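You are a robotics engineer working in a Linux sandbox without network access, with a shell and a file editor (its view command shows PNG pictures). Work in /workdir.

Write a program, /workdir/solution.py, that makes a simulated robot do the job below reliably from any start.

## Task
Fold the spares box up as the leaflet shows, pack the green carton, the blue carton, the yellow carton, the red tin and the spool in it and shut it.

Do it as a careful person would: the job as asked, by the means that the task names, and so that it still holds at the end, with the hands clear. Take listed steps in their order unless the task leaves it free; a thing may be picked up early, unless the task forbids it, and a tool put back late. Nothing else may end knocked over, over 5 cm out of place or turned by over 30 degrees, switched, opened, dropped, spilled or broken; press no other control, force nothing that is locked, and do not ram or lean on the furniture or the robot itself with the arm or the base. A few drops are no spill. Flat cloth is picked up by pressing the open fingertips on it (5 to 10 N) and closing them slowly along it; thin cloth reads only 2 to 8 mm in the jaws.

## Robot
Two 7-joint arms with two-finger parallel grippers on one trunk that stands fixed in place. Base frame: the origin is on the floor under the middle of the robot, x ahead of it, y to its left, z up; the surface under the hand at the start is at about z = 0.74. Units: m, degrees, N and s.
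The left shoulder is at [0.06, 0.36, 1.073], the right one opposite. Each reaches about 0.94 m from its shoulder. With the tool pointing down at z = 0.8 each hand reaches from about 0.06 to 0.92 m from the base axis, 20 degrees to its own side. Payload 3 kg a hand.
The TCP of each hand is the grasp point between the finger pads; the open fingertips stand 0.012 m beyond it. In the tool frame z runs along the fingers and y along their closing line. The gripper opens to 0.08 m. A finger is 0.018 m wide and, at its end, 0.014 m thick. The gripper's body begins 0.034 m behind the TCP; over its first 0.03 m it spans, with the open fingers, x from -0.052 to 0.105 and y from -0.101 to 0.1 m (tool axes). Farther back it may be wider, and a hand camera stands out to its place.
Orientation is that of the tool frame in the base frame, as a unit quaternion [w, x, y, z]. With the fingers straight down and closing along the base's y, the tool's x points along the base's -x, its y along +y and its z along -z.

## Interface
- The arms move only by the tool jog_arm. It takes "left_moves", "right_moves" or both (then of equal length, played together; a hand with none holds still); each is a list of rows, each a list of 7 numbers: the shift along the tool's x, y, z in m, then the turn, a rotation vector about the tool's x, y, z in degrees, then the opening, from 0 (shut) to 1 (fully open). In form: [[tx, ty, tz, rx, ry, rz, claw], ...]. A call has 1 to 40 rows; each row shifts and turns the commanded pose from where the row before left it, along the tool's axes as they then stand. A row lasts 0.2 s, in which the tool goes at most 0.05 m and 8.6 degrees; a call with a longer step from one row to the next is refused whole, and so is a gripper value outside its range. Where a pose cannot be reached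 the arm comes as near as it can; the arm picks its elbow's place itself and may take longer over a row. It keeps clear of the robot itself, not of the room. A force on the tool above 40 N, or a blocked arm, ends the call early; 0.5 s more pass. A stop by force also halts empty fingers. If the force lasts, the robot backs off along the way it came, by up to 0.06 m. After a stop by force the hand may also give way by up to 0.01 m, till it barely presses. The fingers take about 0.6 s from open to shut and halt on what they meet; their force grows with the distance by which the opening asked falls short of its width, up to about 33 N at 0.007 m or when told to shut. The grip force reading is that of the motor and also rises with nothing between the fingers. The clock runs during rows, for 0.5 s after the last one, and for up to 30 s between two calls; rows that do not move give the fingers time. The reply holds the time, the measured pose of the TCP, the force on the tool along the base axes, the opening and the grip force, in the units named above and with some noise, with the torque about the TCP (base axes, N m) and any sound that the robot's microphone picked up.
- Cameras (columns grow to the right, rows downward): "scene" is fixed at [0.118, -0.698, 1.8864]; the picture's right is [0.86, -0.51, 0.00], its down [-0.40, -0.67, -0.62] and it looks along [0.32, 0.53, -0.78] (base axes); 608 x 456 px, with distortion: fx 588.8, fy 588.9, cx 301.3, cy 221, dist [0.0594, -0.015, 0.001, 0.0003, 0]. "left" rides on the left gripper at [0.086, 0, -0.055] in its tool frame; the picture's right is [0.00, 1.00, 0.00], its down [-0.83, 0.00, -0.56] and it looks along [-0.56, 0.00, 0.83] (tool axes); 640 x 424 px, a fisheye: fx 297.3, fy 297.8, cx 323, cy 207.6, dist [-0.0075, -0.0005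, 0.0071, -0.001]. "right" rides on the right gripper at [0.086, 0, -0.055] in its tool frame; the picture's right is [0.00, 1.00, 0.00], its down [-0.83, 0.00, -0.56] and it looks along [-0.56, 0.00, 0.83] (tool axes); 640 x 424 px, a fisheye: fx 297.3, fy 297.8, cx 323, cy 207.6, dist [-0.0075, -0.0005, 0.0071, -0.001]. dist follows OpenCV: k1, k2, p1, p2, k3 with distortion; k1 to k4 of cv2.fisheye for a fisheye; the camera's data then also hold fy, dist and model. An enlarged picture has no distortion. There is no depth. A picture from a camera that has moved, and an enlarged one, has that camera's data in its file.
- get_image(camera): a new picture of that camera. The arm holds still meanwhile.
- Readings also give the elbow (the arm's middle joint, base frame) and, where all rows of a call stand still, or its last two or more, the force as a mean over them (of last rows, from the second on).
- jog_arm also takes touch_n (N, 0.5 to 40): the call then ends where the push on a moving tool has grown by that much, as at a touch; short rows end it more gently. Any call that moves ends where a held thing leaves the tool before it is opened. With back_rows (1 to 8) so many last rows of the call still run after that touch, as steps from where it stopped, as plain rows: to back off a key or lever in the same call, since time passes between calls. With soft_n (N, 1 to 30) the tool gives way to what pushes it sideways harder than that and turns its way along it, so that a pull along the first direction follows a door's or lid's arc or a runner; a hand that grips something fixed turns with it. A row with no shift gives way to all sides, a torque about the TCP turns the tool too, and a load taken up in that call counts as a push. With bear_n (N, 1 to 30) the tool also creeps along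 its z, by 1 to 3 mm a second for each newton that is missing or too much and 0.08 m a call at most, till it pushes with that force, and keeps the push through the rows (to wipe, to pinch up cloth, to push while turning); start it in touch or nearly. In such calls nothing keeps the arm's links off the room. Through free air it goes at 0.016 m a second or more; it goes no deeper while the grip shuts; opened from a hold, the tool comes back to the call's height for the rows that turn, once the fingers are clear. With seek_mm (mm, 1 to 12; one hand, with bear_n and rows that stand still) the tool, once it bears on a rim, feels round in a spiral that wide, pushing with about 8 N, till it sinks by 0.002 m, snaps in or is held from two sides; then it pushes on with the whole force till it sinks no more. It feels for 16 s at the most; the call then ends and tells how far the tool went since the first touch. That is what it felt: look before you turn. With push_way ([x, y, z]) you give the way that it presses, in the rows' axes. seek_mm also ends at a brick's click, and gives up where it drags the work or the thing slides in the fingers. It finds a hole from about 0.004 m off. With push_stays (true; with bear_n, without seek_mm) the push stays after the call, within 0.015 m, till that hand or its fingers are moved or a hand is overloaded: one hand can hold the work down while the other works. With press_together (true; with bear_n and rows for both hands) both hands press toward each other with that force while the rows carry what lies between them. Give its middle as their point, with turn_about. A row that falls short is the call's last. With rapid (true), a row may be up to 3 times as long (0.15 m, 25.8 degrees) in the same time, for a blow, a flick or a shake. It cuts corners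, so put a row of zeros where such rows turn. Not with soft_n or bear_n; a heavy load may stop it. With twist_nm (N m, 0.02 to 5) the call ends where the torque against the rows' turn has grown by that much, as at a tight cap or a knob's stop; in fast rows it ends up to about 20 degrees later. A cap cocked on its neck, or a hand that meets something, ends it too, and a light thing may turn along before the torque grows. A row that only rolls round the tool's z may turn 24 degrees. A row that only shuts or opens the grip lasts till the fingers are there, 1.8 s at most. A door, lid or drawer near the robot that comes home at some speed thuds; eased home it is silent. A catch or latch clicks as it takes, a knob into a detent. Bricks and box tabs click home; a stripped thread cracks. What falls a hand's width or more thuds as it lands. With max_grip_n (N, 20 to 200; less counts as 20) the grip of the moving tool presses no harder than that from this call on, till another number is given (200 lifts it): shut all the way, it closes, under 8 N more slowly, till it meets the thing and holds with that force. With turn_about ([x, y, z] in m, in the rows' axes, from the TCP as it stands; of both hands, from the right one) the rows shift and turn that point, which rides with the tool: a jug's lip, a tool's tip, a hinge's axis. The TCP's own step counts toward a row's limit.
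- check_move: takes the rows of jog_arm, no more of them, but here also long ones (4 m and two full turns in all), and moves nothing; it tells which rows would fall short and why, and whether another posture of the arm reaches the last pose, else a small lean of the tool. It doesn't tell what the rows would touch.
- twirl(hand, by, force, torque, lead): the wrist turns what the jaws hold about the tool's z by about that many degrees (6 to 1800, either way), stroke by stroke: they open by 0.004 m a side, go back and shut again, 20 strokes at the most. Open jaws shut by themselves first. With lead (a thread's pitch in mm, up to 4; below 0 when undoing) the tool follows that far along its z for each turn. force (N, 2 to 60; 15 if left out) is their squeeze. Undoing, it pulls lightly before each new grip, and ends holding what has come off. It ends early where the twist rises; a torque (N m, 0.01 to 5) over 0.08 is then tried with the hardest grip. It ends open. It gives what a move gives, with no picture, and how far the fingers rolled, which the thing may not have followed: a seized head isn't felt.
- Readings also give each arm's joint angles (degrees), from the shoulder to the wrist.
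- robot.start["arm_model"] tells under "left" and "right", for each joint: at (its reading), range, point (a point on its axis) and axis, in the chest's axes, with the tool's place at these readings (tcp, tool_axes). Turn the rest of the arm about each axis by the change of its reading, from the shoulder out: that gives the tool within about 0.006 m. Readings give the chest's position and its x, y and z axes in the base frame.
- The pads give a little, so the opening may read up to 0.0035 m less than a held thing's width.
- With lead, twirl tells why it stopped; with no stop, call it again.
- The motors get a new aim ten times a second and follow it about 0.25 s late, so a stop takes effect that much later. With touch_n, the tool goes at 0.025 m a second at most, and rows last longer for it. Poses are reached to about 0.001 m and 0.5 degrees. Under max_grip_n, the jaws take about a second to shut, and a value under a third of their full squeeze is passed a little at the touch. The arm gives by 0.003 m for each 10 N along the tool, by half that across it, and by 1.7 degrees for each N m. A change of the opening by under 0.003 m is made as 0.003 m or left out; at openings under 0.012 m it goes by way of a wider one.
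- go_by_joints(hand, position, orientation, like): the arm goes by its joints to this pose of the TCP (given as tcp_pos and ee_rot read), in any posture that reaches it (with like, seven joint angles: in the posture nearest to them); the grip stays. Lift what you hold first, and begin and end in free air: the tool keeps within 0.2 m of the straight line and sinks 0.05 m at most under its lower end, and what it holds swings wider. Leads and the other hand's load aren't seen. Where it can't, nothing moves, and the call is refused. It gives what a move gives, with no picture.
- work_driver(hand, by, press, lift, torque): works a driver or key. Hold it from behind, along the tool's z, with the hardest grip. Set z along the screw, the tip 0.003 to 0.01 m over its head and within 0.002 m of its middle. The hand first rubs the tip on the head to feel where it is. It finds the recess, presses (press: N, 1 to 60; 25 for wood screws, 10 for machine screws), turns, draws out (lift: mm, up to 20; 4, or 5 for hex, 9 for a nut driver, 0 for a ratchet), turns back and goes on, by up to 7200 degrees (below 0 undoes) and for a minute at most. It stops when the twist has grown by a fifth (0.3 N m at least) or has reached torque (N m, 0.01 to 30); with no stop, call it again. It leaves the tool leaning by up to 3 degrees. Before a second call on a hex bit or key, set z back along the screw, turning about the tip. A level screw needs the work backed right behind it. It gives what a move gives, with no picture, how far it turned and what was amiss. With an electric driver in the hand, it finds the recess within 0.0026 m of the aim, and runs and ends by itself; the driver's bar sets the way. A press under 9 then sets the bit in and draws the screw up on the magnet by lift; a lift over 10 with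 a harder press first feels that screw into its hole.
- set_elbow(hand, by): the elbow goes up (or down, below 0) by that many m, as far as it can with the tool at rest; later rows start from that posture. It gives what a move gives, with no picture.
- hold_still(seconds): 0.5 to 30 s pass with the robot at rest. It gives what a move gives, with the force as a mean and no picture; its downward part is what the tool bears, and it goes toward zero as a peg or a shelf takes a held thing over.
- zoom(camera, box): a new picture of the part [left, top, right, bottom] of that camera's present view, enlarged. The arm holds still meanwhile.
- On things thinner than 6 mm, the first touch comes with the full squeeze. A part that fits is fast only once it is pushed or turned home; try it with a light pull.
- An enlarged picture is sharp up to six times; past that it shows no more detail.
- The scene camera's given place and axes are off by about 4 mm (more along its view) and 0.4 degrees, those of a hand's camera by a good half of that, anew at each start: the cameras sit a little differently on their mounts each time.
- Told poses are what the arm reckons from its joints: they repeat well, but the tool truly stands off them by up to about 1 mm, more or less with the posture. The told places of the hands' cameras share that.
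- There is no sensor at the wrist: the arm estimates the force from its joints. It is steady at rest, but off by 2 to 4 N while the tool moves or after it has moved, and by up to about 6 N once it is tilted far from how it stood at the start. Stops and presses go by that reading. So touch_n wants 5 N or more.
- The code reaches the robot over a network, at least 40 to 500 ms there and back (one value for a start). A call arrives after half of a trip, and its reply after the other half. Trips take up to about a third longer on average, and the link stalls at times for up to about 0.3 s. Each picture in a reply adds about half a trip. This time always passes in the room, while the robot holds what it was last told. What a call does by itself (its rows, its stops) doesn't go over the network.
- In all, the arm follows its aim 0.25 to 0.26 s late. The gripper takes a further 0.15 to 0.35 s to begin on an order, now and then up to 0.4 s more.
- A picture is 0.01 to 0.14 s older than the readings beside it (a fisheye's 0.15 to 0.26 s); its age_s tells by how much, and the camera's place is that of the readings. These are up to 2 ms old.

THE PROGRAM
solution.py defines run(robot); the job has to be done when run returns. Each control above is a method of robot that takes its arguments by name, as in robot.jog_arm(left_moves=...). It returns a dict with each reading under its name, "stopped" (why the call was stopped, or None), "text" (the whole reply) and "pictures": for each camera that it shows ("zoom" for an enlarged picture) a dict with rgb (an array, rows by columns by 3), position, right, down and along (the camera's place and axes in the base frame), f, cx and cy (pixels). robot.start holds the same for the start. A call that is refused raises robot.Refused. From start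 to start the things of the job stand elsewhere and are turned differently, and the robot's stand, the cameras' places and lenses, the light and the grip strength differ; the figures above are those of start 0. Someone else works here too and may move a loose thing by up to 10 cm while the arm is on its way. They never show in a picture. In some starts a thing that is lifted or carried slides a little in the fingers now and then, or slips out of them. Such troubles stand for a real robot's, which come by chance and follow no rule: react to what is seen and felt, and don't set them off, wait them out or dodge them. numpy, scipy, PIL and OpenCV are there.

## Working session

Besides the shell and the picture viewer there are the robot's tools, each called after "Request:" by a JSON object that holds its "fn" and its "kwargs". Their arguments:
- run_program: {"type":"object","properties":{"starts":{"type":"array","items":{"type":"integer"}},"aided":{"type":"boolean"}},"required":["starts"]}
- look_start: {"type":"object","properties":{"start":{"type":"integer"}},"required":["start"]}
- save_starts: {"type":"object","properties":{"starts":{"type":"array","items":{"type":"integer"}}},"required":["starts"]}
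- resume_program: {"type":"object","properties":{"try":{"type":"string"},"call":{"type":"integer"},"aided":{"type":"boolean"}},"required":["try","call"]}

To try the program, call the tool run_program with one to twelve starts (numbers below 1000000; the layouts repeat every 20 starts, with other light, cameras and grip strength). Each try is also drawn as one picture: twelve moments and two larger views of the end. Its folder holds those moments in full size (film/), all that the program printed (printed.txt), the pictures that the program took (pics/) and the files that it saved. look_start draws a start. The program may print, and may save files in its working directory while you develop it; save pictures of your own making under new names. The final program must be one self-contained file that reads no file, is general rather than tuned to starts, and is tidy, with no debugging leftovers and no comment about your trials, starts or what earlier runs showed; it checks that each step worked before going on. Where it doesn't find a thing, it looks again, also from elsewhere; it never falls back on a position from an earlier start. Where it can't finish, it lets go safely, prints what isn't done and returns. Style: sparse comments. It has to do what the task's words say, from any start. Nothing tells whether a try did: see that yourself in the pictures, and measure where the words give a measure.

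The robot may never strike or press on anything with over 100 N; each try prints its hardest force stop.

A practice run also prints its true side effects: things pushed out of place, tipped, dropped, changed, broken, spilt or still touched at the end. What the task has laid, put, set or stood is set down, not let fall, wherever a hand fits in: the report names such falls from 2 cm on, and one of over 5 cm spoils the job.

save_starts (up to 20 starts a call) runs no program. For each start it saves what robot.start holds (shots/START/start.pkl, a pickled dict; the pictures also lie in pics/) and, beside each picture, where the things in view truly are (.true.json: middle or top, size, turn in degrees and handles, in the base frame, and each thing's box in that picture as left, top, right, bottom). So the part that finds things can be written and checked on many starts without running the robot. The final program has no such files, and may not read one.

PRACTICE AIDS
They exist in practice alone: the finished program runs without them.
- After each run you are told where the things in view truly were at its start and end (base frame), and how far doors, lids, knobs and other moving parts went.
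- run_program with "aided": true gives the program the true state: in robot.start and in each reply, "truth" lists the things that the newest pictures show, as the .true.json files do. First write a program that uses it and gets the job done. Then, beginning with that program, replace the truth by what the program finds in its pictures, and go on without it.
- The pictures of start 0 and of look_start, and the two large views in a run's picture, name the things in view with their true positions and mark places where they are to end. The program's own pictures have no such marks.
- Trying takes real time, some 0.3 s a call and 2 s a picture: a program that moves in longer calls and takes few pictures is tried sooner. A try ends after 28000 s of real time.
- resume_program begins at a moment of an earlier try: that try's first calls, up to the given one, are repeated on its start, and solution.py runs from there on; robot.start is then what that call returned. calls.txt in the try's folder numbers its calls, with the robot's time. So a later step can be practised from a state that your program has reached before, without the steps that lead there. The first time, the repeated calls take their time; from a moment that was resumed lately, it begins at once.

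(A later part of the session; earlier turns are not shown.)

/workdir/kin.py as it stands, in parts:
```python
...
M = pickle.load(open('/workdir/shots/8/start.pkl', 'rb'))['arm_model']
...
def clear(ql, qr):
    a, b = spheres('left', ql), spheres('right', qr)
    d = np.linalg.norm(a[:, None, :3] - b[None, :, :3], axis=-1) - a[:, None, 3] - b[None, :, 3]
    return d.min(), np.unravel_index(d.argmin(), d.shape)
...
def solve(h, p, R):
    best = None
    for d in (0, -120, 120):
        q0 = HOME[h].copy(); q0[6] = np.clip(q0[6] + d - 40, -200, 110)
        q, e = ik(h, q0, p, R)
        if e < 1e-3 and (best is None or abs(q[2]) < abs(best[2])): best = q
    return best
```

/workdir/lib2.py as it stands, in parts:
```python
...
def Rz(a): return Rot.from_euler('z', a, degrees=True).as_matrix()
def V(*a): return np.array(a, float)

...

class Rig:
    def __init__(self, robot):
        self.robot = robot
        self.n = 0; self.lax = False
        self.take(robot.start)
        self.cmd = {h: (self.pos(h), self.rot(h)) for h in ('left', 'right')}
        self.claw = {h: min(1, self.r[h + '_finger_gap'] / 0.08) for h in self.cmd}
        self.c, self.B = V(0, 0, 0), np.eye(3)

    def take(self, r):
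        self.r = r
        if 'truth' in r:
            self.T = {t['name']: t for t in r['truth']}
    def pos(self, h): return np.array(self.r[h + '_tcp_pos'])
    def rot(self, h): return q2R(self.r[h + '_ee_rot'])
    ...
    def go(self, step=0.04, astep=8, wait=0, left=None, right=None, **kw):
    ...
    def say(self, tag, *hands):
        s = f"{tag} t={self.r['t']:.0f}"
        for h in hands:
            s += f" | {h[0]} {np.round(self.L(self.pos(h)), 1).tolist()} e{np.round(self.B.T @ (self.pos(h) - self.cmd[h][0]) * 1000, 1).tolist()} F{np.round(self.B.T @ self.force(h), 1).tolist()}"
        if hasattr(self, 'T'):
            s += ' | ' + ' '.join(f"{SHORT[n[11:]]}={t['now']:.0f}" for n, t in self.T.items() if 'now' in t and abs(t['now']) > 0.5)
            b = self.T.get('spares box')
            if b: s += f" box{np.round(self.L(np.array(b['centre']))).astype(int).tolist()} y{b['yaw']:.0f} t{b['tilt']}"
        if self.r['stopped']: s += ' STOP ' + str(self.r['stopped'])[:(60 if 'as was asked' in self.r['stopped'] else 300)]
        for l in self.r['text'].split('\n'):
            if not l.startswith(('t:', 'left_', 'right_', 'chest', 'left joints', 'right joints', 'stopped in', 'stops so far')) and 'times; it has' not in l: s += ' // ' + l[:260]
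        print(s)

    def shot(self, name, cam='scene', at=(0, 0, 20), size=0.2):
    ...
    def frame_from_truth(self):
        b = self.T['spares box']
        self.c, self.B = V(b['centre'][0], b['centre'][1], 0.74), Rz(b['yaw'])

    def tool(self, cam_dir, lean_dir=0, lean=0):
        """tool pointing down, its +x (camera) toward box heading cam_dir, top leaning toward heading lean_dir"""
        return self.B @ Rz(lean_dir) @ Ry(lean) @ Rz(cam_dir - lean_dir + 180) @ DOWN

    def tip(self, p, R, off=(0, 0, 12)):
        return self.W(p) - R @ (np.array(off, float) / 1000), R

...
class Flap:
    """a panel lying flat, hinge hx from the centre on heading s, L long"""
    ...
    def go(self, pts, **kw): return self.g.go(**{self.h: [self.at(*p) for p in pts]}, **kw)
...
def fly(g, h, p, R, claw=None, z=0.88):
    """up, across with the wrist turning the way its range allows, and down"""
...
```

Request:
{"fn": "resume_program", "kwargs": {"try": "045_start8", "call": 264, "aided": true}}

```text
start 8: the program crashed; ended at 485 s after 27 calls; force stops 1, the hardest at 45 N; side effects: spares lid is still touched; spares flap is still touched; picture: runs/046_start8/film.png
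truly, at the start (base frame, m): spares box middle [0.547, 0.023, 0.741], turned -160.0 degrees; green carton middle [0.585, 0.343, 0.757], turned -111.0 degrees; spares box inside top [0.547, 0.021, 0.743], turned -160.0 degrees; blue carton middle [0.51, 0.372, 0.757], turned -111.0 degrees; yellow carton middle [0.44, 0.4, 0.756], turned -111.0 degrees; red tin middle [0.521, -0.39, 0.755], turned 104.0 degrees; spool middle [0.618, -0.365, 0.756], turned 104.0 degrees; grey spares tray middle [0.515, 0.371, 0.747], turned -111.0 degrees; spares box inner wall middle [0.5, 0.155, 0.741], turned to -0.0 degrees (shut 90.0, open 0.0); spares box wall top middle [0.508, 0.132, 0.741], turned to -0.0 degrees (shut 90.0, open 0.0); spares box lid flap middle [0.633, -0.22, 0.741], turned to 0.0 degrees (shut 90.0, open 0.0); spares box front wall middle [0.516, 0.108, 0.741], turned to -0.0 degrees (shut 90.0, open 0.0); spares box lid middle [0.606, -0.143, 0.741], turned to -0.0 degrees (shut 90.0, open 0.0); spares box right front ear middle [0.409, 0.073, 0.741], turned to -0.0 degrees (shut 90.0, open 0.0); spares box right lid wing middle [0.51, -0.18, 0.741], turned to 0.0 degrees (shut 90.0, open 0.0); spares box left front ear middle [0.622, 0.148, 0.741], turned to -0.0 degrees (shut 90.0, open 0.0)
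truly, at the end (base frame, m): spares box middle [0.537, 0.068, 0.741], turned 156.0 degrees; yellow carton middle [0.44, 0.4, 0.756], turned -111.0 degrees; red tin middle [0.521, -0.39, 0.755], turned 104.0 degrees; spool middle [0.618, -0.365, 0.756], turned 104.0 degrees; spares box lid middle [0.532, 0.058, 0.812], turned to 64.1 degrees (shut 90.0, open 0.0); spares box lid flap middle [0.562, 0.124, 0.83], turned to 57.8 degrees (shut 90.0, open 0.0); spares box back wall middle [0.508, 0.005, 0.763], turned to 90.6 degrees (shut 90.0, open 0.0); spares box right back ear middle [0.448, 0.036, 0.763], turned to 90.0 degrees (shut 90.0, open 0.0); spares box left back ear middle [0.571, -0.02, 0.763], turned to 90.0 degrees (shut 90.0, open 0.0); spares box right lid wing middle [0.456, 0.103, 0.799], turned to 86.9 degrees (shut 90.0, open 0.0); spares box left lid wing middle [0.616, 0.03, 0.799], turned to 86.9 degrees (shut 90.0, open 0.0); spares box right side middle [0.453, 0.106, 0.763], turned to 89.3 degrees (shut 90.0, open 0.0); spares box left side middle [0.62, 0.03, 0.763], turned to 89.3 degrees (shut 90.0, open 0.0); grey spares tray middle [0.515, 0.371, 0.747], turned -111.0 degrees; spares box leaflet middle [0.886, -0.032, 0.873], turned -90.0 degrees; black spares tray middle [0.569, -0.377, 0.747], turned 104.0 degrees
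truly, parts that move: spares box inner wall turns from 90 (shut) to 0 (open) degrees: -0 at the start, -0 to 90.6 on the way, 87.6 at the end; spares box wall top turns from 90 (shut) to 0 (open) degrees: -0 at the start, -0 to 91.7 on the way, 91.5 at the end; spares box lid flap turns from 90 (shut) to 0 (open) degrees: 0 at the start, 0 to 110.4 on the way, 57.8 at the end; spares box front wall turns from 90 (shut) to 0 (open) degrees: -0 at the start, -0 to 89.4 on the way, 89.3 at the end; spares box lid turns from 90 (shut) to 0 (open) degrees: -0 at the start, -0 to 67.1 on the way, 64.1 at the end; spares box right front ear turns from 90 (shut) to 0 (open) degrees: -0 at the start, -0 to -0 on the way, -0 at the end; spares box right lid wing turns from 90 (shut) to 0 (open) degrees: 0 at the start, 0 to 166.9 on the way, 86.9 at the end; spares box left front ear turns from 90 (shut) to 0 (open) degrees: -0 at the start, -0 to 89.6 on the way, 89.5 at the end
, 0.9, 4.1] | lid=67 wt=92 fw=89 fl=44 iw=87 bw=90 Lfe=90 Rbe=90 Lbe=90 Rw=87 Lw=87 Ls=89 box[0, -2, 1] y155 t0
-80 t=479 | r [-0.0, 28.7, 75.9] e[-0.0, -1.1, -0.4] F[-0.5, 1.6, 3.0] | l [-0.0, -90.6, 52.5] e[-0.0, -0.0, -10.1] F[0.3, 0.6, -0.9] | lid=67 wt=92 iw=87 fl=44 bw=91 Rbe=90 Lbe=90 Rw=87 Lw=87 Rs=89 Ls=89 box[0, -2, 1] y155 t0
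-70 t=480 | r [-0.3, 29.9, 78.5] e[-0.3, 0.1, 2.2] F[1.7, 6.8, 7.8] | l [0.1, -82.7, 51.3] e[0.1, -2.1, -11.3] F[-0.2, -4.6, -2.4] | wt=92 lid=64 iw=87 fl=62 bw=91 Rbe=90 Lbe=90 Rw=87 Lw=87 Rs=89 Ls=89 box[0, -2, 1] y155 t0
-63 t=481 | r [-0.5, 31.8, 79.0] e[-0.5, 2.0, 2.7] F[2.9, 11.5, 10.7] | l [0.3, -80.2, 51.7] e[0.3, -6.6, -10.9] F[-1.2, -13.3, -2.3] | wt=92 lid=63 iw=87 fl=64 bw=91 Rbe=90 Lbe=90 Rw=87 Lw=87 Rs=89 Ls=89 box[-1, 0, 2] y155 t0
-57 t=483 | r [-1.3, 34.4, 78.7] e[-1.3, 4.6, 2.4] F[-0.0, 18.3, 12.4] | l [-0.2, -77.6, 51.5] e[-0.2, -10.0, -11.1] F[-0.6, -20.7, -2.8] | wt=92 lid=63 iw=87 fl=64 bw=91 Rbe=90 Lbe=90 Rw=87 Lw=87 Rs=89 Ls=89 box[-1, 2, 1] y155 t0
74 t=484 | r [-1.4, 33.9, 78.2] e[-1.4, 6.3, 7.6] F[2.9, 26.2, 25.5] | l [-0.1, -77.5, 50.6] e[-0.1, -9.9, -12.0] F[-2.3, -21.5, -5.5] | wt=92 lid=63 iw=87 fl=64 bw=91 Rbe=100 Lbe=100 Rw=87 Lw=87 Rs=89 Ls=89 box[-1, 2, 1] y155 t0
STOPPED t=485 | l [0.3, -78.7, 50.2] e[0.3, -11.2, -12.4] F[-0.3, -2.1, -0.4] | r [-1.5, 34.0, 78.6] e[-1.5, 8.1, 13.8] F[0.8, 4.0, 3.7] | wt=92 lid=64 iw=88 fl=58 bw=91 Rbe=92 Lbe=92 Rw=87 Lw=87 Rs=89 Ls=89 box[-1, 3, 1] y156 t0 STOP stopped in row 3 (right hand): the force on the tool passed its limit at 45 N (the readings are from after the stop); the commanded pose is now the measured one
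Traceback (most recent call last):
  File "solution.py", line 261, in run
    f.go([at(89, b, 58)], step=0.003, wait=1); g.say(b, P, H)
    ~~~~^^^^^^^^^^^^^^^^^^^^^^^^^^^^^^^^^^^^^
  File "solution.py", line 142, in go
    def go(self, pts, **kw): return self.g.go(**{self.h: [self.at(*p) for p in pts]}, **kw)
                                    ~~~~~~~~~^^^^^^^^^^^^^^^^^^^^^^^^^^^^^^^^^^^^^^^^^^^^^^
  File "solution.py", line 83, in go
    self.say('STOPPED', 'left', 'right'); self.shot('stop'); raise RuntimeError('stop')
                                                             ^^^^^^^^^^^^^^^^^^^^^^^^^^
RuntimeError: stop
```

```bash
cd /workdir; head -12 runs/046_start8/printed.txt | sed -E 's/ (wt|iw|fw|Ls|Rs|Lfe|Rfe|Lbe|Rbe)=[0-9]+//g' | cut -c1-260; python3 -c "
import cv2,numpy as np
a=[cv2.imread('runs/046_start8/%s.png'%n) for n in ('c1','stop')]
a=[cv2.resize(x,(608,456)) for x in a]
cv2.imwrite('tmp/v.png',np.hstack(a))"; tail -22 runs/046_start8/calls.txt | tr '\n' ';'
```

```text
rest t=450 | fl=55 lid=3 Lw=86 Rw=85 box[0, 0, 1] y155 t0
22 t=452 | r [-0.1, 241.1, 61.0] e[-0.1, 1.4, -0.6] F[0.4, 8.9, 1.3] | fl=59 lid=14 Lw=86 Rw=85 bw=7 box[0, -1, 1] y155 t0
50 t=454 | r [-0.1, 188.8, 129.4] e[-0.1, -0.6, -0.3] F[-0.3, 3.4, -0.1] | fl=55 lid=30 Rw=85 Lw=86 bw=26 box[0, -1, 1] y155 t0
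90 t=456 | r [-0.7, 83.3, 164.5] e[-0.7, -0.5, -0.9] F[-0.4, 1.8, 0.1] | fl=55 lid=37 bw=62 Lw=86 Rw=85 box[0, -1, 1] y155 t0
102 t=457 | r [-0.7, 51.3, 161.6] e[-0.7, -0.3, -0.8] F[0.0, 3.5, 0.1] | fl=55 lid=36 bw=75 Lw=86 Rw=85 box[0, -1, 1] y155 t0
rest t=459 | fl=55 bw=30 lid=16 Rw=85 Lw=86 box[0, -1, 1] y155 t0
end t=462 | fl=55 lid=16 bw=30 Lw=86 Rw=85 box[0, 0, 1] y155 t0
hold t=467 | l [-0.8, -60.7, 61.3] e[0.0, 0.0, 0.0] F[7.3, 2.1, 22.7] | fl=55 lid=16 bw=30 Rw=85 Lw=86 box[0, 0, 2] y155 t0
(88, 20, 104) t=471 | r [-0.2, 52.4, 151.2] e[-0.2, -0.2, -0.4] F[0.0, 3.3, 1.0] | l [-1.4, -61.1, 61.1] e[-0.6, -0.4, -0.2] F[4.9, 0.9, 25.4] | fl=55 lid=32 Rw=85 Lw=86 bw=79 box[0, 0, 2] y155 t1
(89, 40, 80) t=472 | r [-0.1, 33.2, 117.1] e[-0.1, -0.3, 1.7] F[0.4, 4.1, 7.2] | l [-1.5, -60.7, 61.1] e[-0.7, 0.0, -0.2] F[4.5, 3.3, 25.5] | lid=38 fl=51 Rw=85 Lw=86 bw=90 box[0, 0, 1] y155 t0
free t=473 | r [0.1, 32.9, 115.1] e[0.1, -0.5, -0.3] F[0.2, 2.5, 3.1] | lid=38 fl=44 Rw=85 Lw=86 bw=91 box[0, -1, 1] y155 t0
22 t=476 | r [0.1, 28.2, 76.4] e[0.1, -1.6, 0.1] F[-1.4, 0.9, 4.1] | lid=67 fl=44 bw=90 Rw=87 Lw=87 box[0, -2, 1] y155 t0
270 459.3 s jog_arm;271 461.7 s jog_arm;272 461.8 s get_image;273 462.0 s zoom;274 463.5 s jog_arm;275 465.5 s jog_arm;276 467.1 s jog_arm;277 468.2 s jog_arm;278 471.0 s jog_arm;279 472.2 s jog_arm;280 473.4 s jog_arm;281 475.6 s jog_arm;282 475.7 s zoom;283 477.0 s jog_arm;284 478.8 s jog_arm;285 480.2 s jog_arm;286 481.4 s jog_arm;287 482.6 s jog_arm;288 482.7 s zoom;289 484.2 s jog_arm;290 485.2 s jog_arm;291 485.3 s zoom;
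```

View /workdir/tmp/v.png

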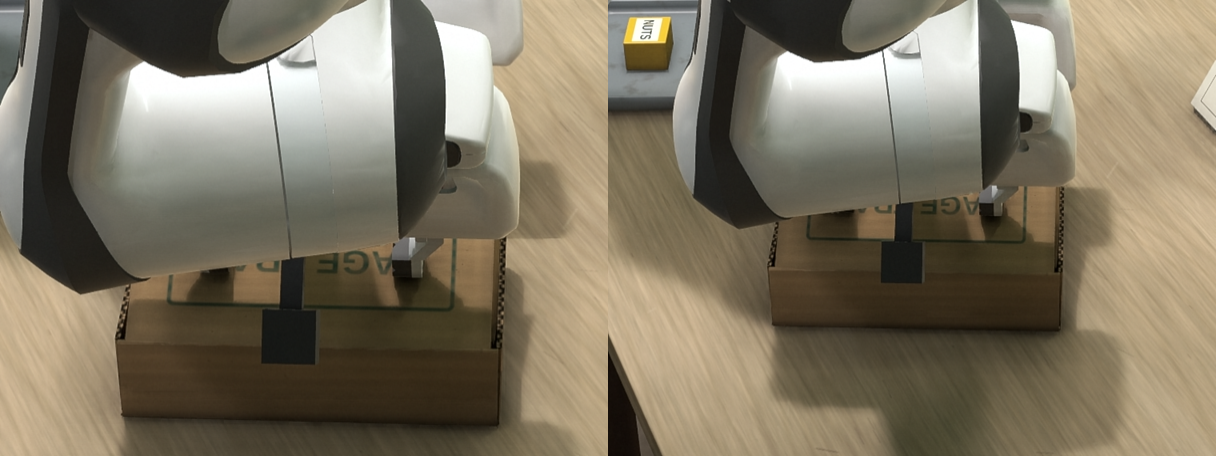

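```bash
cd /workdir; cp exp_h.py exp_raise2.py
cat > exp_h.py <<'E'
def u(a): return V(np.cos(np.radians(a)), np.sin(np.radians(a)))
def run(robot):
    g = Rig(robot); g.frame_from_truth()
    P, H = 'right', 'left'
    f = Flap(g, P, 90, 69, 172.5); f.dz = 1.1
    def at(a, b, r):
        p = V(69, 1.5) + 43 * u(a) + r * u(a + b) + (1.5 + np.interp(a + b, [20, 68], [12, 0])) * u(a + b - 90)
        return p[0], p[1] - 1.1, 22
    f.go([at(89, 28, 95)], step=0.02); g.say('28', P, H)
    R = g.tool(-90, -90, 8)
    p, Q = g.cmd[H]
    g.go(left=[(p + V(0, 0, 0.014), Q), g.tip((0, -110, 68), Q, (-9, 0, 12))], right=[f.at(*at(*s)) for s in ((89, 29, 93), (89, 36, 85), (89, 44, 76), (89, 52, 68), (89, 60, 62), (89, 68, 58))], wait=2)
    g.cmd[H] = (g.pos(H), g.rot(H)); g.say('22', P, H)
    g.go(left=[g.tip((0, -100, 52), R, (-9, 0, 12))])
    for y in (-80, -70, -63, -57):
        g.go(left=[g.tip((0, y, 52), R, (-9, 0, 12))], step=0.004, wait=1); g.say(y, P, H)
    for b in (74, 80):
        f.go([at(89, b, 58)], step=0.003, wait=1); g.say(b, P, H)
    g.go(left=[g.tip((0, -90, 55), R, (-9, 0, 12)), g.tip((0, -170, 120), R, (-9, 0, 12))]); g.say('away', P)
    f.go([at(89, 86, 58), at(89, 93, 58)], step=0.003, wait=1); g.say(93, P)
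    x, z, l = at(89, 91, 58)
    f.go([(x, z + 20, l)], step=0.003); g.say('up', P)
    f.go([(x, z + 120, l)]); fly(g, P, V(0.5, -0.1, 1.0), g.tool(90))
    g.shot('c3', at=(0, 0, 60), size=0.15); g.say('end')
    for i in range(2):
        g.take(robot.hold_still(seconds=30)); g.say('later')
E
sed -i "s/if 'now' in t and abs(t\['now'\]) > 0.5)/if 'now' in t and abs(t['now']) > 0.5 and SHORT[n[11:]] in SHOW)/" lib2.py; sed -i "s/^class Rig:/SHOW = set(SHORT.values())\nclass Rig:/" lib2.py
(cat lib2.py; echo "SHOW = {'lid','bw','fl','Rw'}"; cat exp_h.py) > solution.py
```

```text
(no output)
```

Request:
{"fn": "resume_program", "kwargs": {"try": "046_start8", "call": 278, "aided": true}}

```text
start 8: the program crashed; ended at 473 s after 4 calls; force stops 1, the hardest at 40 N; side effects: spares lid is still touched; picture: runs/047_start8/film.png
truly, at the start (base frame, m): spares box middle [0.547, 0.023, 0.741], turned -160.0 degrees; green carton middle [0.585, 0.343, 0.757], turned -111.0 degrees; spares box inside top [0.547, 0.021, 0.743], turned -160.0 degrees; blue carton middle [0.51, 0.372, 0.757], turned -111.0 degrees; yellow carton middle [0.44, 0.4, 0.756], turned -111.0 degrees; red tin middle [0.521, -0.39, 0.755], turned 104.0 degrees; spool middle [0.618, -0.365, 0.756], turned 104.0 degrees; grey spares tray middle [0.515, 0.371, 0.747], turned -111.0 degrees; spares box inner wall middle [0.5, 0.155, 0.741], turned to -0.0 degrees (shut 90.0, open 0.0); spares box wall top middle [0.508, 0.132, 0.741], turned to -0.0 degrees (shut 90.0, open 0.0); spares box lid flap middle [0.633, -0.22, 0.741], turned to 0.0 degrees (shut 90.0, open 0.0); spares box front wall middle [0.516, 0.108, 0.741], turned to -0.0 degrees (shut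 90.0, open 0.0); spares box lid middle [0.606, -0.143, 0.741], turned to -0.0 degrees (shut 90.0, open 0.0); spares box right front ear middle [0.409, 0.073, 0.741], turned to -0.0 degrees (shut 90.0, open 0.0); spares box right lid wing middle [0.51, -0.18, 0.741], turned to 0.0 degrees (shut 90.0, open 0.0); spares box left front ear middle [0.622, 0.148, 0.741], turned to -0.0 degrees (shut 90.0, open 0.0)
truly, at the end (base frame, m): spares box middle [0.589, 0.179, 0.742], turned 155.0 degrees; yellow carton middle [0.44, 0.4, 0.756], turned -111.0 degrees; red tin middle [0.521, -0.39, 0.755], turned 104.0 degrees; spool middle [0.618, -0.365, 0.756], turned 104.0 degrees; spares box back wall middle [0.554, 0.103, 0.757], turned to 46.4 degrees (shut 90.0, open 0.0); spares box lid middle [0.536, 0.065, 0.831], turned to 18.4 degrees (shut 90.0, open 0.0); spares box left back ear middle [0.622, 0.09, 0.763], turned to 85.8 degrees (shut 90.0, open 0.0); spares box right lid wing middle [0.462, 0.114, 0.84], turned to 84.7 degrees (shut 90.0, open 0.0); spares box left lid wing middle [0.622, 0.04, 0.84], turned to 85.6 degrees (shut 90.0, open 0.0); spares box left side middle [0.673, 0.141, 0.763], turned to 89.4 degrees (shut 90.0, open 0.0); spares box wall top middle [0.617, 0.239, 0.784], turned to 92.0 degrees (shut 90.0, open 0.0); spares box front wall middle [0.618, 0.242, 0.763], turned to 89.3 degrees (shut 90.0, open 0.0); grey spares tray middle [0.515, 0.371, 0.747], turned -111.0 degrees; spares box leaflet middle [0.886, -0.032, 0.873], turned -90.0 degrees; black spares tray middle [0.569, -0.377, 0.747], turned 104.0 degrees
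truly, parts that move: spares box inner wall turns from 90 (shut) to 0 (open) degrees: -0 at the start, -0 to -0 on the way, -0 at the end; spares box wall top turns from 90 (shut) to 0 (open) degrees: -0 at the start, -0 to 92 on the way, 92 at the end; spares box lid flap turns from 90 (shut) to 0 (open) degrees: 0 at the start, 0 to 71 on the way, 54.5 at the end; spares box front wall turns from 90 (shut) to 0 (open) degrees: -0 at the start, -0 to 89.4 on the way, 89.3 at the end; spares box lid turns from 90 (shut) to 0 (open) degrees: -0 at the start, -0 to 37 on the way, 18.4 at the end; spares box right front ear turns from 90 (shut) to 0 (open) degrees: -0 at the start, -0 to -0 on the way, -0 at the end; spares box right lid wing turns from 90 (shut) to 0 (open) degrees: 0 at the start, 0 to 84.7 on the way, 84.7 at the end; spares box left front ear turns from 90 (shut) to 0 (open) degrees: -0 at the start, -0 to -0 on the way, -0 at the end
28 t=472 | r [-0.1, 40.5, 137.8] e[-0.1, -0.3, 0.2] F[-1.8, 1.6, 2.8] | l [-1.5, -60.7, 61.1] e[-0.0, 0.5, 0.0] F[5.3, 2.4, 25.9] | lid=34 fl=55 Rw=85 bw=85 box[0, 0, 2] y155 t0
STOPPED t=473 | l [-1.8, -61.3, 60.7] e[-1.8, 62.0, -14.3] F[0.8, 1.1, -1.8] | r [0.0, 39.4, 136.6] e[0.0, 9.6, 60.3] F[-0.0, 2.2, 1.2] | lid=26 fl=54 Rw=85 bw=71 box[-2, -46, 2] y155 t0 STOP stopped in row 2 (left hand): the force on the tool passed its limit at 40 N (the readings are from after the stop); the commanded pose is now the measured one
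Traceback (most recent call last):
  File "solution.py", line 245, in run
    g.go(left=[(p + V(0, 0, 0.014), Q), g.tip((0, -110, 68), Q, (-9, 0, 12))], right=[f.at(*at(*s)) for s in ((89, 29, 93), (89, 36, 85), (89, 44, 76), (89, 52, 68), (89, 60, 62), (89, 68, 58))], wait=2)
    ~~~~^^^^^^^^^^^^^^^^^^^^^^^^^^^^^^^^^^^^^^^^^^^^^^^^^^^^^^^^^^^^^^^^^^^^^^^^^^^^^^^^^^^^^^^^^^^^^^^^^^^^^^^^^^^^^^^^^^^^^^^^^^^^^^^^^^^^^^^^^^^^^^^^^^^^^^^^^^^^^^^^^^^^^^^^^^^^^^^^^^^^^^^^^^^^^^^^^^^
  File "solution.py", line 84, in go
    self.say('STOPPED', 'left', 'right'); self.shot('stop'); raise RuntimeError('stop')
                                                             ^^^^^^^^^^^^^^^^^^^^^^^^^^
RuntimeError: stop
```

```bash
cd /workdir
python3 - <<'E'
s=open('exp_h.py').read()
a=s.index("    f.go([at(89, 28, 95)]"); b=s.index("    R = g.tool")
s=s[:a]+s[b:]
a=s.index("    p, Q = g.cmd[H]"); b=s.index("    g.cmd[H] = (g.pos")
s=s[:a]+s[b:]
open('exp_h.py','w').write(s)
E
(cat lib2.py; echo "SHOW = {'lid','bw','fl','Rw'}"; cat exp_h.py) > solution.py
```

```text
(no output)
```

Request:
{"fn": "resume_program", "kwargs": {"try": "046_start8", "call": 282, "aided": true}}

```text
start 8: the program ran to its end; ended at 556 s after 16 calls; force stops 0; side effects: none; picture: runs/048_start8/film.png
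truly, at the start (base frame, m): spares box middle [0.547, 0.023, 0.741], turned -160.0 degrees; green carton middle [0.585, 0.343, 0.757], turned -111.0 degrees; spares box inside top [0.547, 0.021, 0.743], turned -160.0 degrees; blue carton middle [0.51, 0.372, 0.757], turned -111.0 degrees; yellow carton middle [0.44, 0.4, 0.756], turned -111.0 degrees; red tin middle [0.521, -0.39, 0.755], turned 104.0 degrees; spool middle [0.618, -0.365, 0.756], turned 104.0 degrees; grey spares tray middle [0.515, 0.371, 0.747], turned -111.0 degrees; spares box inner wall middle [0.5, 0.155, 0.741], turned to -0.0 degrees (shut 90.0, open 0.0); spares box wall top middle [0.508, 0.132, 0.741], turned to -0.0 degrees (shut 90.0, open 0.0); spares box lid flap middle [0.633, -0.22, 0.741], turned to 0.0 degrees (shut 90.0, open 0.0); spares box front wall middle [0.516, 0.108, 0.741], turned to -0.0 degrees (shut 90.0, open 0.0); spares box lid middle [0.606, -0.143, 0.741], turned to -0.0 degrees (shut 90.0, open 0.0); spares box right front ear middle [0.409, 0.073, 0.741], turned to -0.0 degrees (shut 90.0, open 0.0); spares box right lid wing middle [0.51, -0.18, 0.741], turned to 0.0 degrees (shut 90.0, open 0.0); spares box left front ear middle [0.622, 0.148, 0.741], turned to -0.0 degrees (shut 90.0, open 0.0)
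truly, at the end (base frame, m): spares box middle [0.54, 0.075, 0.741], turned 155.0 degrees; green carton middle [0.585, 0.343, 0.757], turned -111.0 degrees; blue carton middle [0.51, 0.372, 0.757], turned -111.0 degrees; yellow carton middle [0.44, 0.4, 0.756], turned -111.0 degrees; red tin middle [0.521, -0.39, 0.755], turned 104.0 degrees; spool middle [0.618, -0.365, 0.756], turned 104.0 degrees; spares box wall top middle [0.568, 0.135, 0.784], turned to 91.6 degrees (shut 90.0, open 0.0); spares box front wall middle [0.569, 0.138, 0.763], turned to 89.3 degrees (shut 90.0, open 0.0); spares box inner wall middle [0.566, 0.132, 0.763], turned to 87.5 degrees (shut 90.0, open 0.0); spares box lid flap middle [0.565, 0.129, 0.761], turned to 87.4 degrees (shut 90.0, open 0.0); spares box right front ear middle [0.509, 0.162, 0.763], turned to 89.5 degrees (shut 90.0, open 0.0); spares box left front ear middle [0.627, 0.108, 0.763], turned to 89.5 degrees (shut 90.0, open 0.0); spares box lid middle [0.538, 0.071, 0.781], turned to 92.8 degrees (shut 90.0, open 0.0); grey spares tray middle [0.515, 0.371, 0.747], turned -111.0 degrees; spares box right lid wing middle [0.459, 0.11, 0.765], turned to 87.5 degrees (shut 90.0, open 0.0); spares box right side middle [0.457, 0.114, 0.763], turned to 89.4 degrees (shut 90.0, open 0.0)
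truly, parts that move: spares box inner wall turns from 90 (shut) to 0 (open) degrees: -0 at the start, -0 to 87.7 on the way, 87.5 at the end; spares box wall top turns from 90 (shut) to 0 (open) degrees: -0 at the start, -0 to 91.7 on the way, 91.6 at the end; spares box lid flap turns from 90 (shut) to 0 (open) degrees: 0 at the start, 0 to 104.6 on the way, 87.4 at the end; spares box front wall turns from 90 (shut) to 0 (open) degrees: -0 at the start, -0 to 89.4 on the way, 89.3 at the end; spares box lid turns from 90 (shut) to 0 (open) degrees: -0 at the start, -0 to 92.8 on the way, 92.8 at the end; spares box right front ear turns from 90 (shut) to 0 (open) degrees: -0 at the start, -0 to 89.5 on the way, 89.5 at the end; spares box right lid wing turns from 90 (shut) to 0 (open) degrees: 0 at the start, 0 to 87.5 on the way, 87.5 at the end; spares box left front ear turns from 90 (shut) to 0 (open) degrees: -0 at the start, -0 to 89.5 on the way, 89.5 at the end
22 t=476 | r [0.1, 30.7, 76.4] e[0.0, 0.0, 0.0] F[-1.3, 1.1, 4.0] | l [0.2, -116.3, 56.1] e[0.0, 0.0, 0.0] F[0.1, 2.7, -0.2] | lid=67 fl=44 bw=90 Rw=87 box[0, 0, 1] y155 t0
-80 t=479 | r [-0.1, 31.2, 76.0] e[-0.2, 0.5, -0.4] F[0.5, 0.5, 2.0] | l [0.1, -89.8, 63.5] e[0.1, 0.8, 0.9] F[0.4, 0.6, -0.7] | lid=67 fl=44 bw=91 Rw=87 box[0, 0, 1] y155 t0
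-70 t=480 | r [-0.1, 32.3, 78.5] e[-0.3, 1.5, 2.1] F[1.2, 6.4, 7.1] | l [-0.1, -82.3, 61.8] e[-0.1, -1.7, -0.8] F[-0.1, -4.8, -2.0] | lid=64 fl=62 bw=91 Rw=87 box[0, 0, 1] y155 t0
-63 t=481 | r [-0.4, 32.9, 80.1] e[-0.6, 2.2, 3.7] F[2.6, 8.7, 11.6] | l [-0.5, -76.6, 61.5] e[-0.5, -3.0, -1.1] F[-0.5, -6.0, -2.8] | lid=62 fl=73 bw=91 Rw=87 box[-1, 0, 1] y155 t0
-57 t=483 | r [-0.7, 32.3, 78.3] e[-0.9, 1.6, 1.9] F[-0.2, 5.1, 9.1] | l [0.1, -67.6, 62.1] e[0.1, -0.0, -0.5] F[-0.6, -3.3, -1.9] | lid=64 fl=96 bw=91 Rw=87 box[-1, 0, 1] y155 t0
74 t=484 | r [-1.1, 28.5, 75.1] e[-1.1, 0.9, 4.5] F[-1.3, 5.8, 13.6] | l [0.5, -67.6, 61.6] e[0.5, -0.0, -1.0] F[-0.3, -3.1, -1.5] | fl=104 lid=68 bw=91 Rw=87 box[-1, -3, 1] y155 t0
80 t=485 | r [-0.7, 27.5, 67.2] e[-0.7, 1.5, 2.4] F[-0.8, 4.6, 10.6] | l [0.1, -68.6, 62.6] e[0.1, -1.0, -0.0] F[-0.4, -4.7, -1.0] | fl=105 lid=82 bw=89 Rw=87 box[-1, -3, 1] y155 t0
away t=487 | r [-0.4, 26.9, 65.6] e[-0.4, 0.9, 0.8] F[-0.1, 3.1, 6.1] | lid=85 bw=89 fl=93 Rw=87 box[-1, -3, 1] y155 t0
93 t=489 | r [-0.6, 24.8, 59.3] e[-0.6, 0.2, 7.6] F[1.9, 5.6, 21.4] | lid=92 bw=91 fl=88 Rw=88 box[-1, -4, 1] y155 t0
up t=491 | r [-0.8, 25.3, 73.4] e[-0.8, 0.8, -0.3] F[-0.5, -0.2, -0.9] | lid=93 bw=90 fl=87 Rw=88 box[-1, -3, 1] y155 t0
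end t=494 | fl=87 lid=93 Rw=88 box[-1, -3, 1] y155 t0
later t=525 | fl=87 lid=93 Rw=88 box[-1, -3, 1] y155 t0
later t=556 | fl=87 lid=93 Rw=88 box[-1, -3, 1] y155 t0
```

View /workdir/runs/048_start8/c3.png

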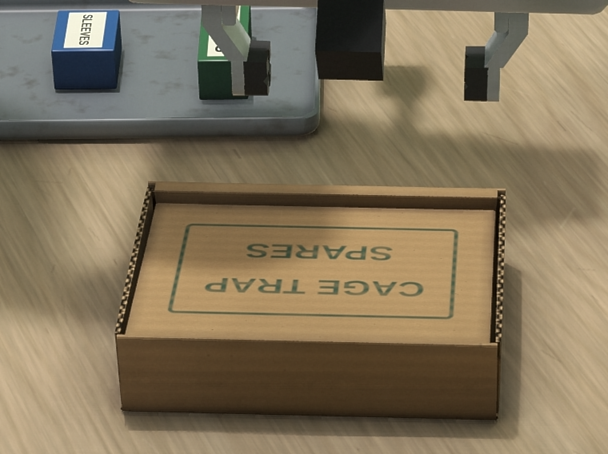

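```bash
cd /workdir; cp exp_h.py exp_close2.py
```

```text
(no output)
```

```bash
cd /workdir; cat > tmp/zone.py <<'E'
import sys; sys.path.insert(0,'/workdir')
from kin import *
def pose(c,yaw,p,cam,ld=None,lean=0):
    R=tool(yaw,cam,cam if ld is None else ld,lean)
    return V(c[0],c[1],0.74)+Rz(yaw)@V(*p)/1000, R
A={ # name: (left pose, right pose)
'sideN0':(((150,0,13),0,None,0),((-41,0,18),180,None,22)),
'sideN1':(((78,0,33),0,None,20),((-41,0,18),180,None,22)),
'sideF0':(((41,0,18),0,None,22),((-160,0,13),180,None,0)),
'sideF1':(((41,0,18),0,None,22),((-78,0,33),180,None,20)),
'sideF2':(((41,0,18),0,None,22),((-105,0,45),180,None,20)),
'earFF':(((-135,-77,22),180,None,14),((0,145,17),90,None,10)),
'earFN':(((135,-77,22),0,None,14),((0,145,17),90,None,10)),
'earFF2':(((-88,-40,22),-90,None,8),((0,145,17),90,None,10)),
'earBF':(((0,-135,17),-90,None,10),((-135,77,22),180,None,14)),
'earBN':(((0,-135,17),-90,None,10),((135,77,22),0,None,14)),
'earBN2':(((0,-135,17),-90,None,10),((88,40,22),90,None,8)),
'front':(((0,-85,95),-90,None,25),((0,10,17),90,None,8)),
'roll':(((0,-50,40),0,None,0),((0,185,17),90,None,15))}
B={'wingN':(((70,188,22),0,None,0),((-56,188,18),180,None,20)),
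'wingF0':(((56,188,18),0,None,20),((-140,188,13),180,None,0)),
'wingF1':(((56,188,18),0,None,20),((-70,188,22),180,None,0)),
'flap':(((0,155,18),-90,None,20),((0,243,33),90,None,20)),
'raise':(((0,-30,18),-90,None,18),((0,30,150),90,None,22)),
'close':(((0,-62,61),-90,None,38),((0,30,100),90,None,22)),
'tuck':(((0,-67,62),-90,None,8),((0,28,70),90,None,22)),
'packF':(((-45,32,25),-90,None,0),None),'packF2':(None,((-45,-28,25),90,None,0))}
def ev(S,c,yaw):
    w=(1,'');
    for n,(l,r) in S.items():
        q=[]
        for h,a in (('left',l),('right',r)):
            if a is None: continue
            p,R=pose(c,yaw,*a); x=solve(h,p,R)
            if x is None or x[3]<28: return '%-12s'%('X'+h[0]+n)
            q.append(x)
        if len(q)==2: w=min(w,(clear(*q)[0],n))
    return '%-12s'%('%d %s'%(w[0]*1000,w[1]))
print(np.array(M['left']['range']).round().tolist())
for S,xs,ys in ((A,(0.38,0.46,0.54,0.6),(-0.07,0.02,0.1,0.18)),(B,(0.42,0.52,0.62,0.68),(-0.05,0.05,0.13,0.21))):
  for yaw in (145,157,169):
    print('yaw',yaw,'y=',ys)
    for x in xs: print('  x',x,' '.join(ev(S,(x,y),yaw) for y in ys),flush=True)
E
time python3 tmp/zone.py; python3 - <<'E'
import json,glob,collections
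S=collections.defaultdict(set)
for f in glob.glob('/workdir/shots/*/pics/*.true.json'):
    for t in json.load(open(f))['things']:
        if 'size' in t: S[t['name']].add((tuple(t['size']),tuple(t.get('foot_top_z',())),t.get('tilt')))
for k,v in S.items(): print(k,v)
E
```

```text
[[-164.0, 164.0], [-99.0, 99.0], [-164.0, 164.0], [6.0, 174.0], [-164.0, 164.0], [-33.0, 179.0], [-209.0, 119.0]]
yaw 145 y= (-0.07, 0.02, 0.1, 0.18)
  x 0.38 -16 sideF1   27 front     XlsideN0     XlsideN0    
  x 0.46 27 front     27 front     -8 sideN1    -1 sideN1   
  x 0.54 XlearFF      27 front     27 front     0 sideF1    
  x 0.6 XlearFF      XlearFF      27 front     XrsideF0    
yaw 157 y= (-0.07, 0.02, 0.1, 0.18)
  x 0.38 -25 sideN1   27 front     2 sideN1     XlsideN0    
  x 0.46 XrearBN      -14 sideN1   27 front     -11 sideN1  
  x 0.54 XlearFF      27 front     27 front     27 front    
  x 0.6 XlearFF      XlearFF      XrsideF2     XrsideN0    
yaw 169 y= (-0.07, 0.02, 0.1, 0.18)
  x 0.38 27 front     XrearBN      27 front     XlsideN0    
  x 0.46 XrearBN      27 front     27 front     27 front    
  x 0.54 12 sideN1    4 sideF1     -16 sideF1   XrsideF0    
  x 0.6 XlearFF      27 front     XrsideF0     XrsideN0    
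yaw 145 y= (-0.05, 0.05, 0.13, 0.21)
  x 0.42 3 wingF1     -7 wingN     -10 raise    -26 raise   
  x 0.52 -6 wingF1    -8 wingN     -5 wingN     -10 raise   
  x 0.62 -11 wingF1   -8 wingN     -4 wingN     XrpackF2    
  x 0.68 -12 wingF1   -7 wingN     XrpackF2     XrpackF2    
yaw 157 y= (-0.05, 0.05, 0.13, 0.21)
  x 0.42 -13 wingF1   -6 wingN     -8 wingN     -23 raise   
  x 0.52 -15 wingF1   -7 wingF1    -8 wingN     -4 wingN    
  x 0.62 -15 wingF1   -12 wingF1   -8 wingN     XrpackF2    
  x 0.68 -15 wingF1   -14 wingF1   XrpackF2     XrpackF2    
yaw 169 y= (-0.05, 0.05, 0.13, 0.21)
  x 0.42 -41 wingF1   -28 wingF1   -7 wingN     -21 raise   
  x 0.52 -22 wingF1   -15 wingF1   -15 wingF1   -20 wingF1  
  x 0.62 -8 wingF1    -15 wingF1   -15 wingF1   XrpackF2    
  x 0.68 -15 wingN    -25 wingN    XrpackF2     XrwingF0    
spares box {((0.183, 0.138, 0.003), (0.74, 0.743), 0)}
green carton {((0.075, 0.028, 0.026), (0.744, 0.77), 0)}
spares box inside {((0.156, 0.101), (), None)}
blue carton {((0.048, 0.036, 0.026), (0.744, 0.77), 0)}
yellow carton {((0.04, 0.032, 0.024), (0.744, 0.768), 0)}
red tin {((0.044, 0.044, 0.022), (0.744, 0.766), 0)}
spool {((0.042, 0.042, 0.024), (0.744, 0.768), 0)}
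grey spares tray {((0.15, 0.26, 0.014), (0.74, 0.754), 0)}
black spares tray {((0.15, 0.26, 0.014), (0.74, 0.754), 0)}
spares box leaflet {((0.42, 0.193, 0.265), (0.74, 1.005), 0)}
real	0m20.800s
user	0m20.021s
sys	0m0.170s
```

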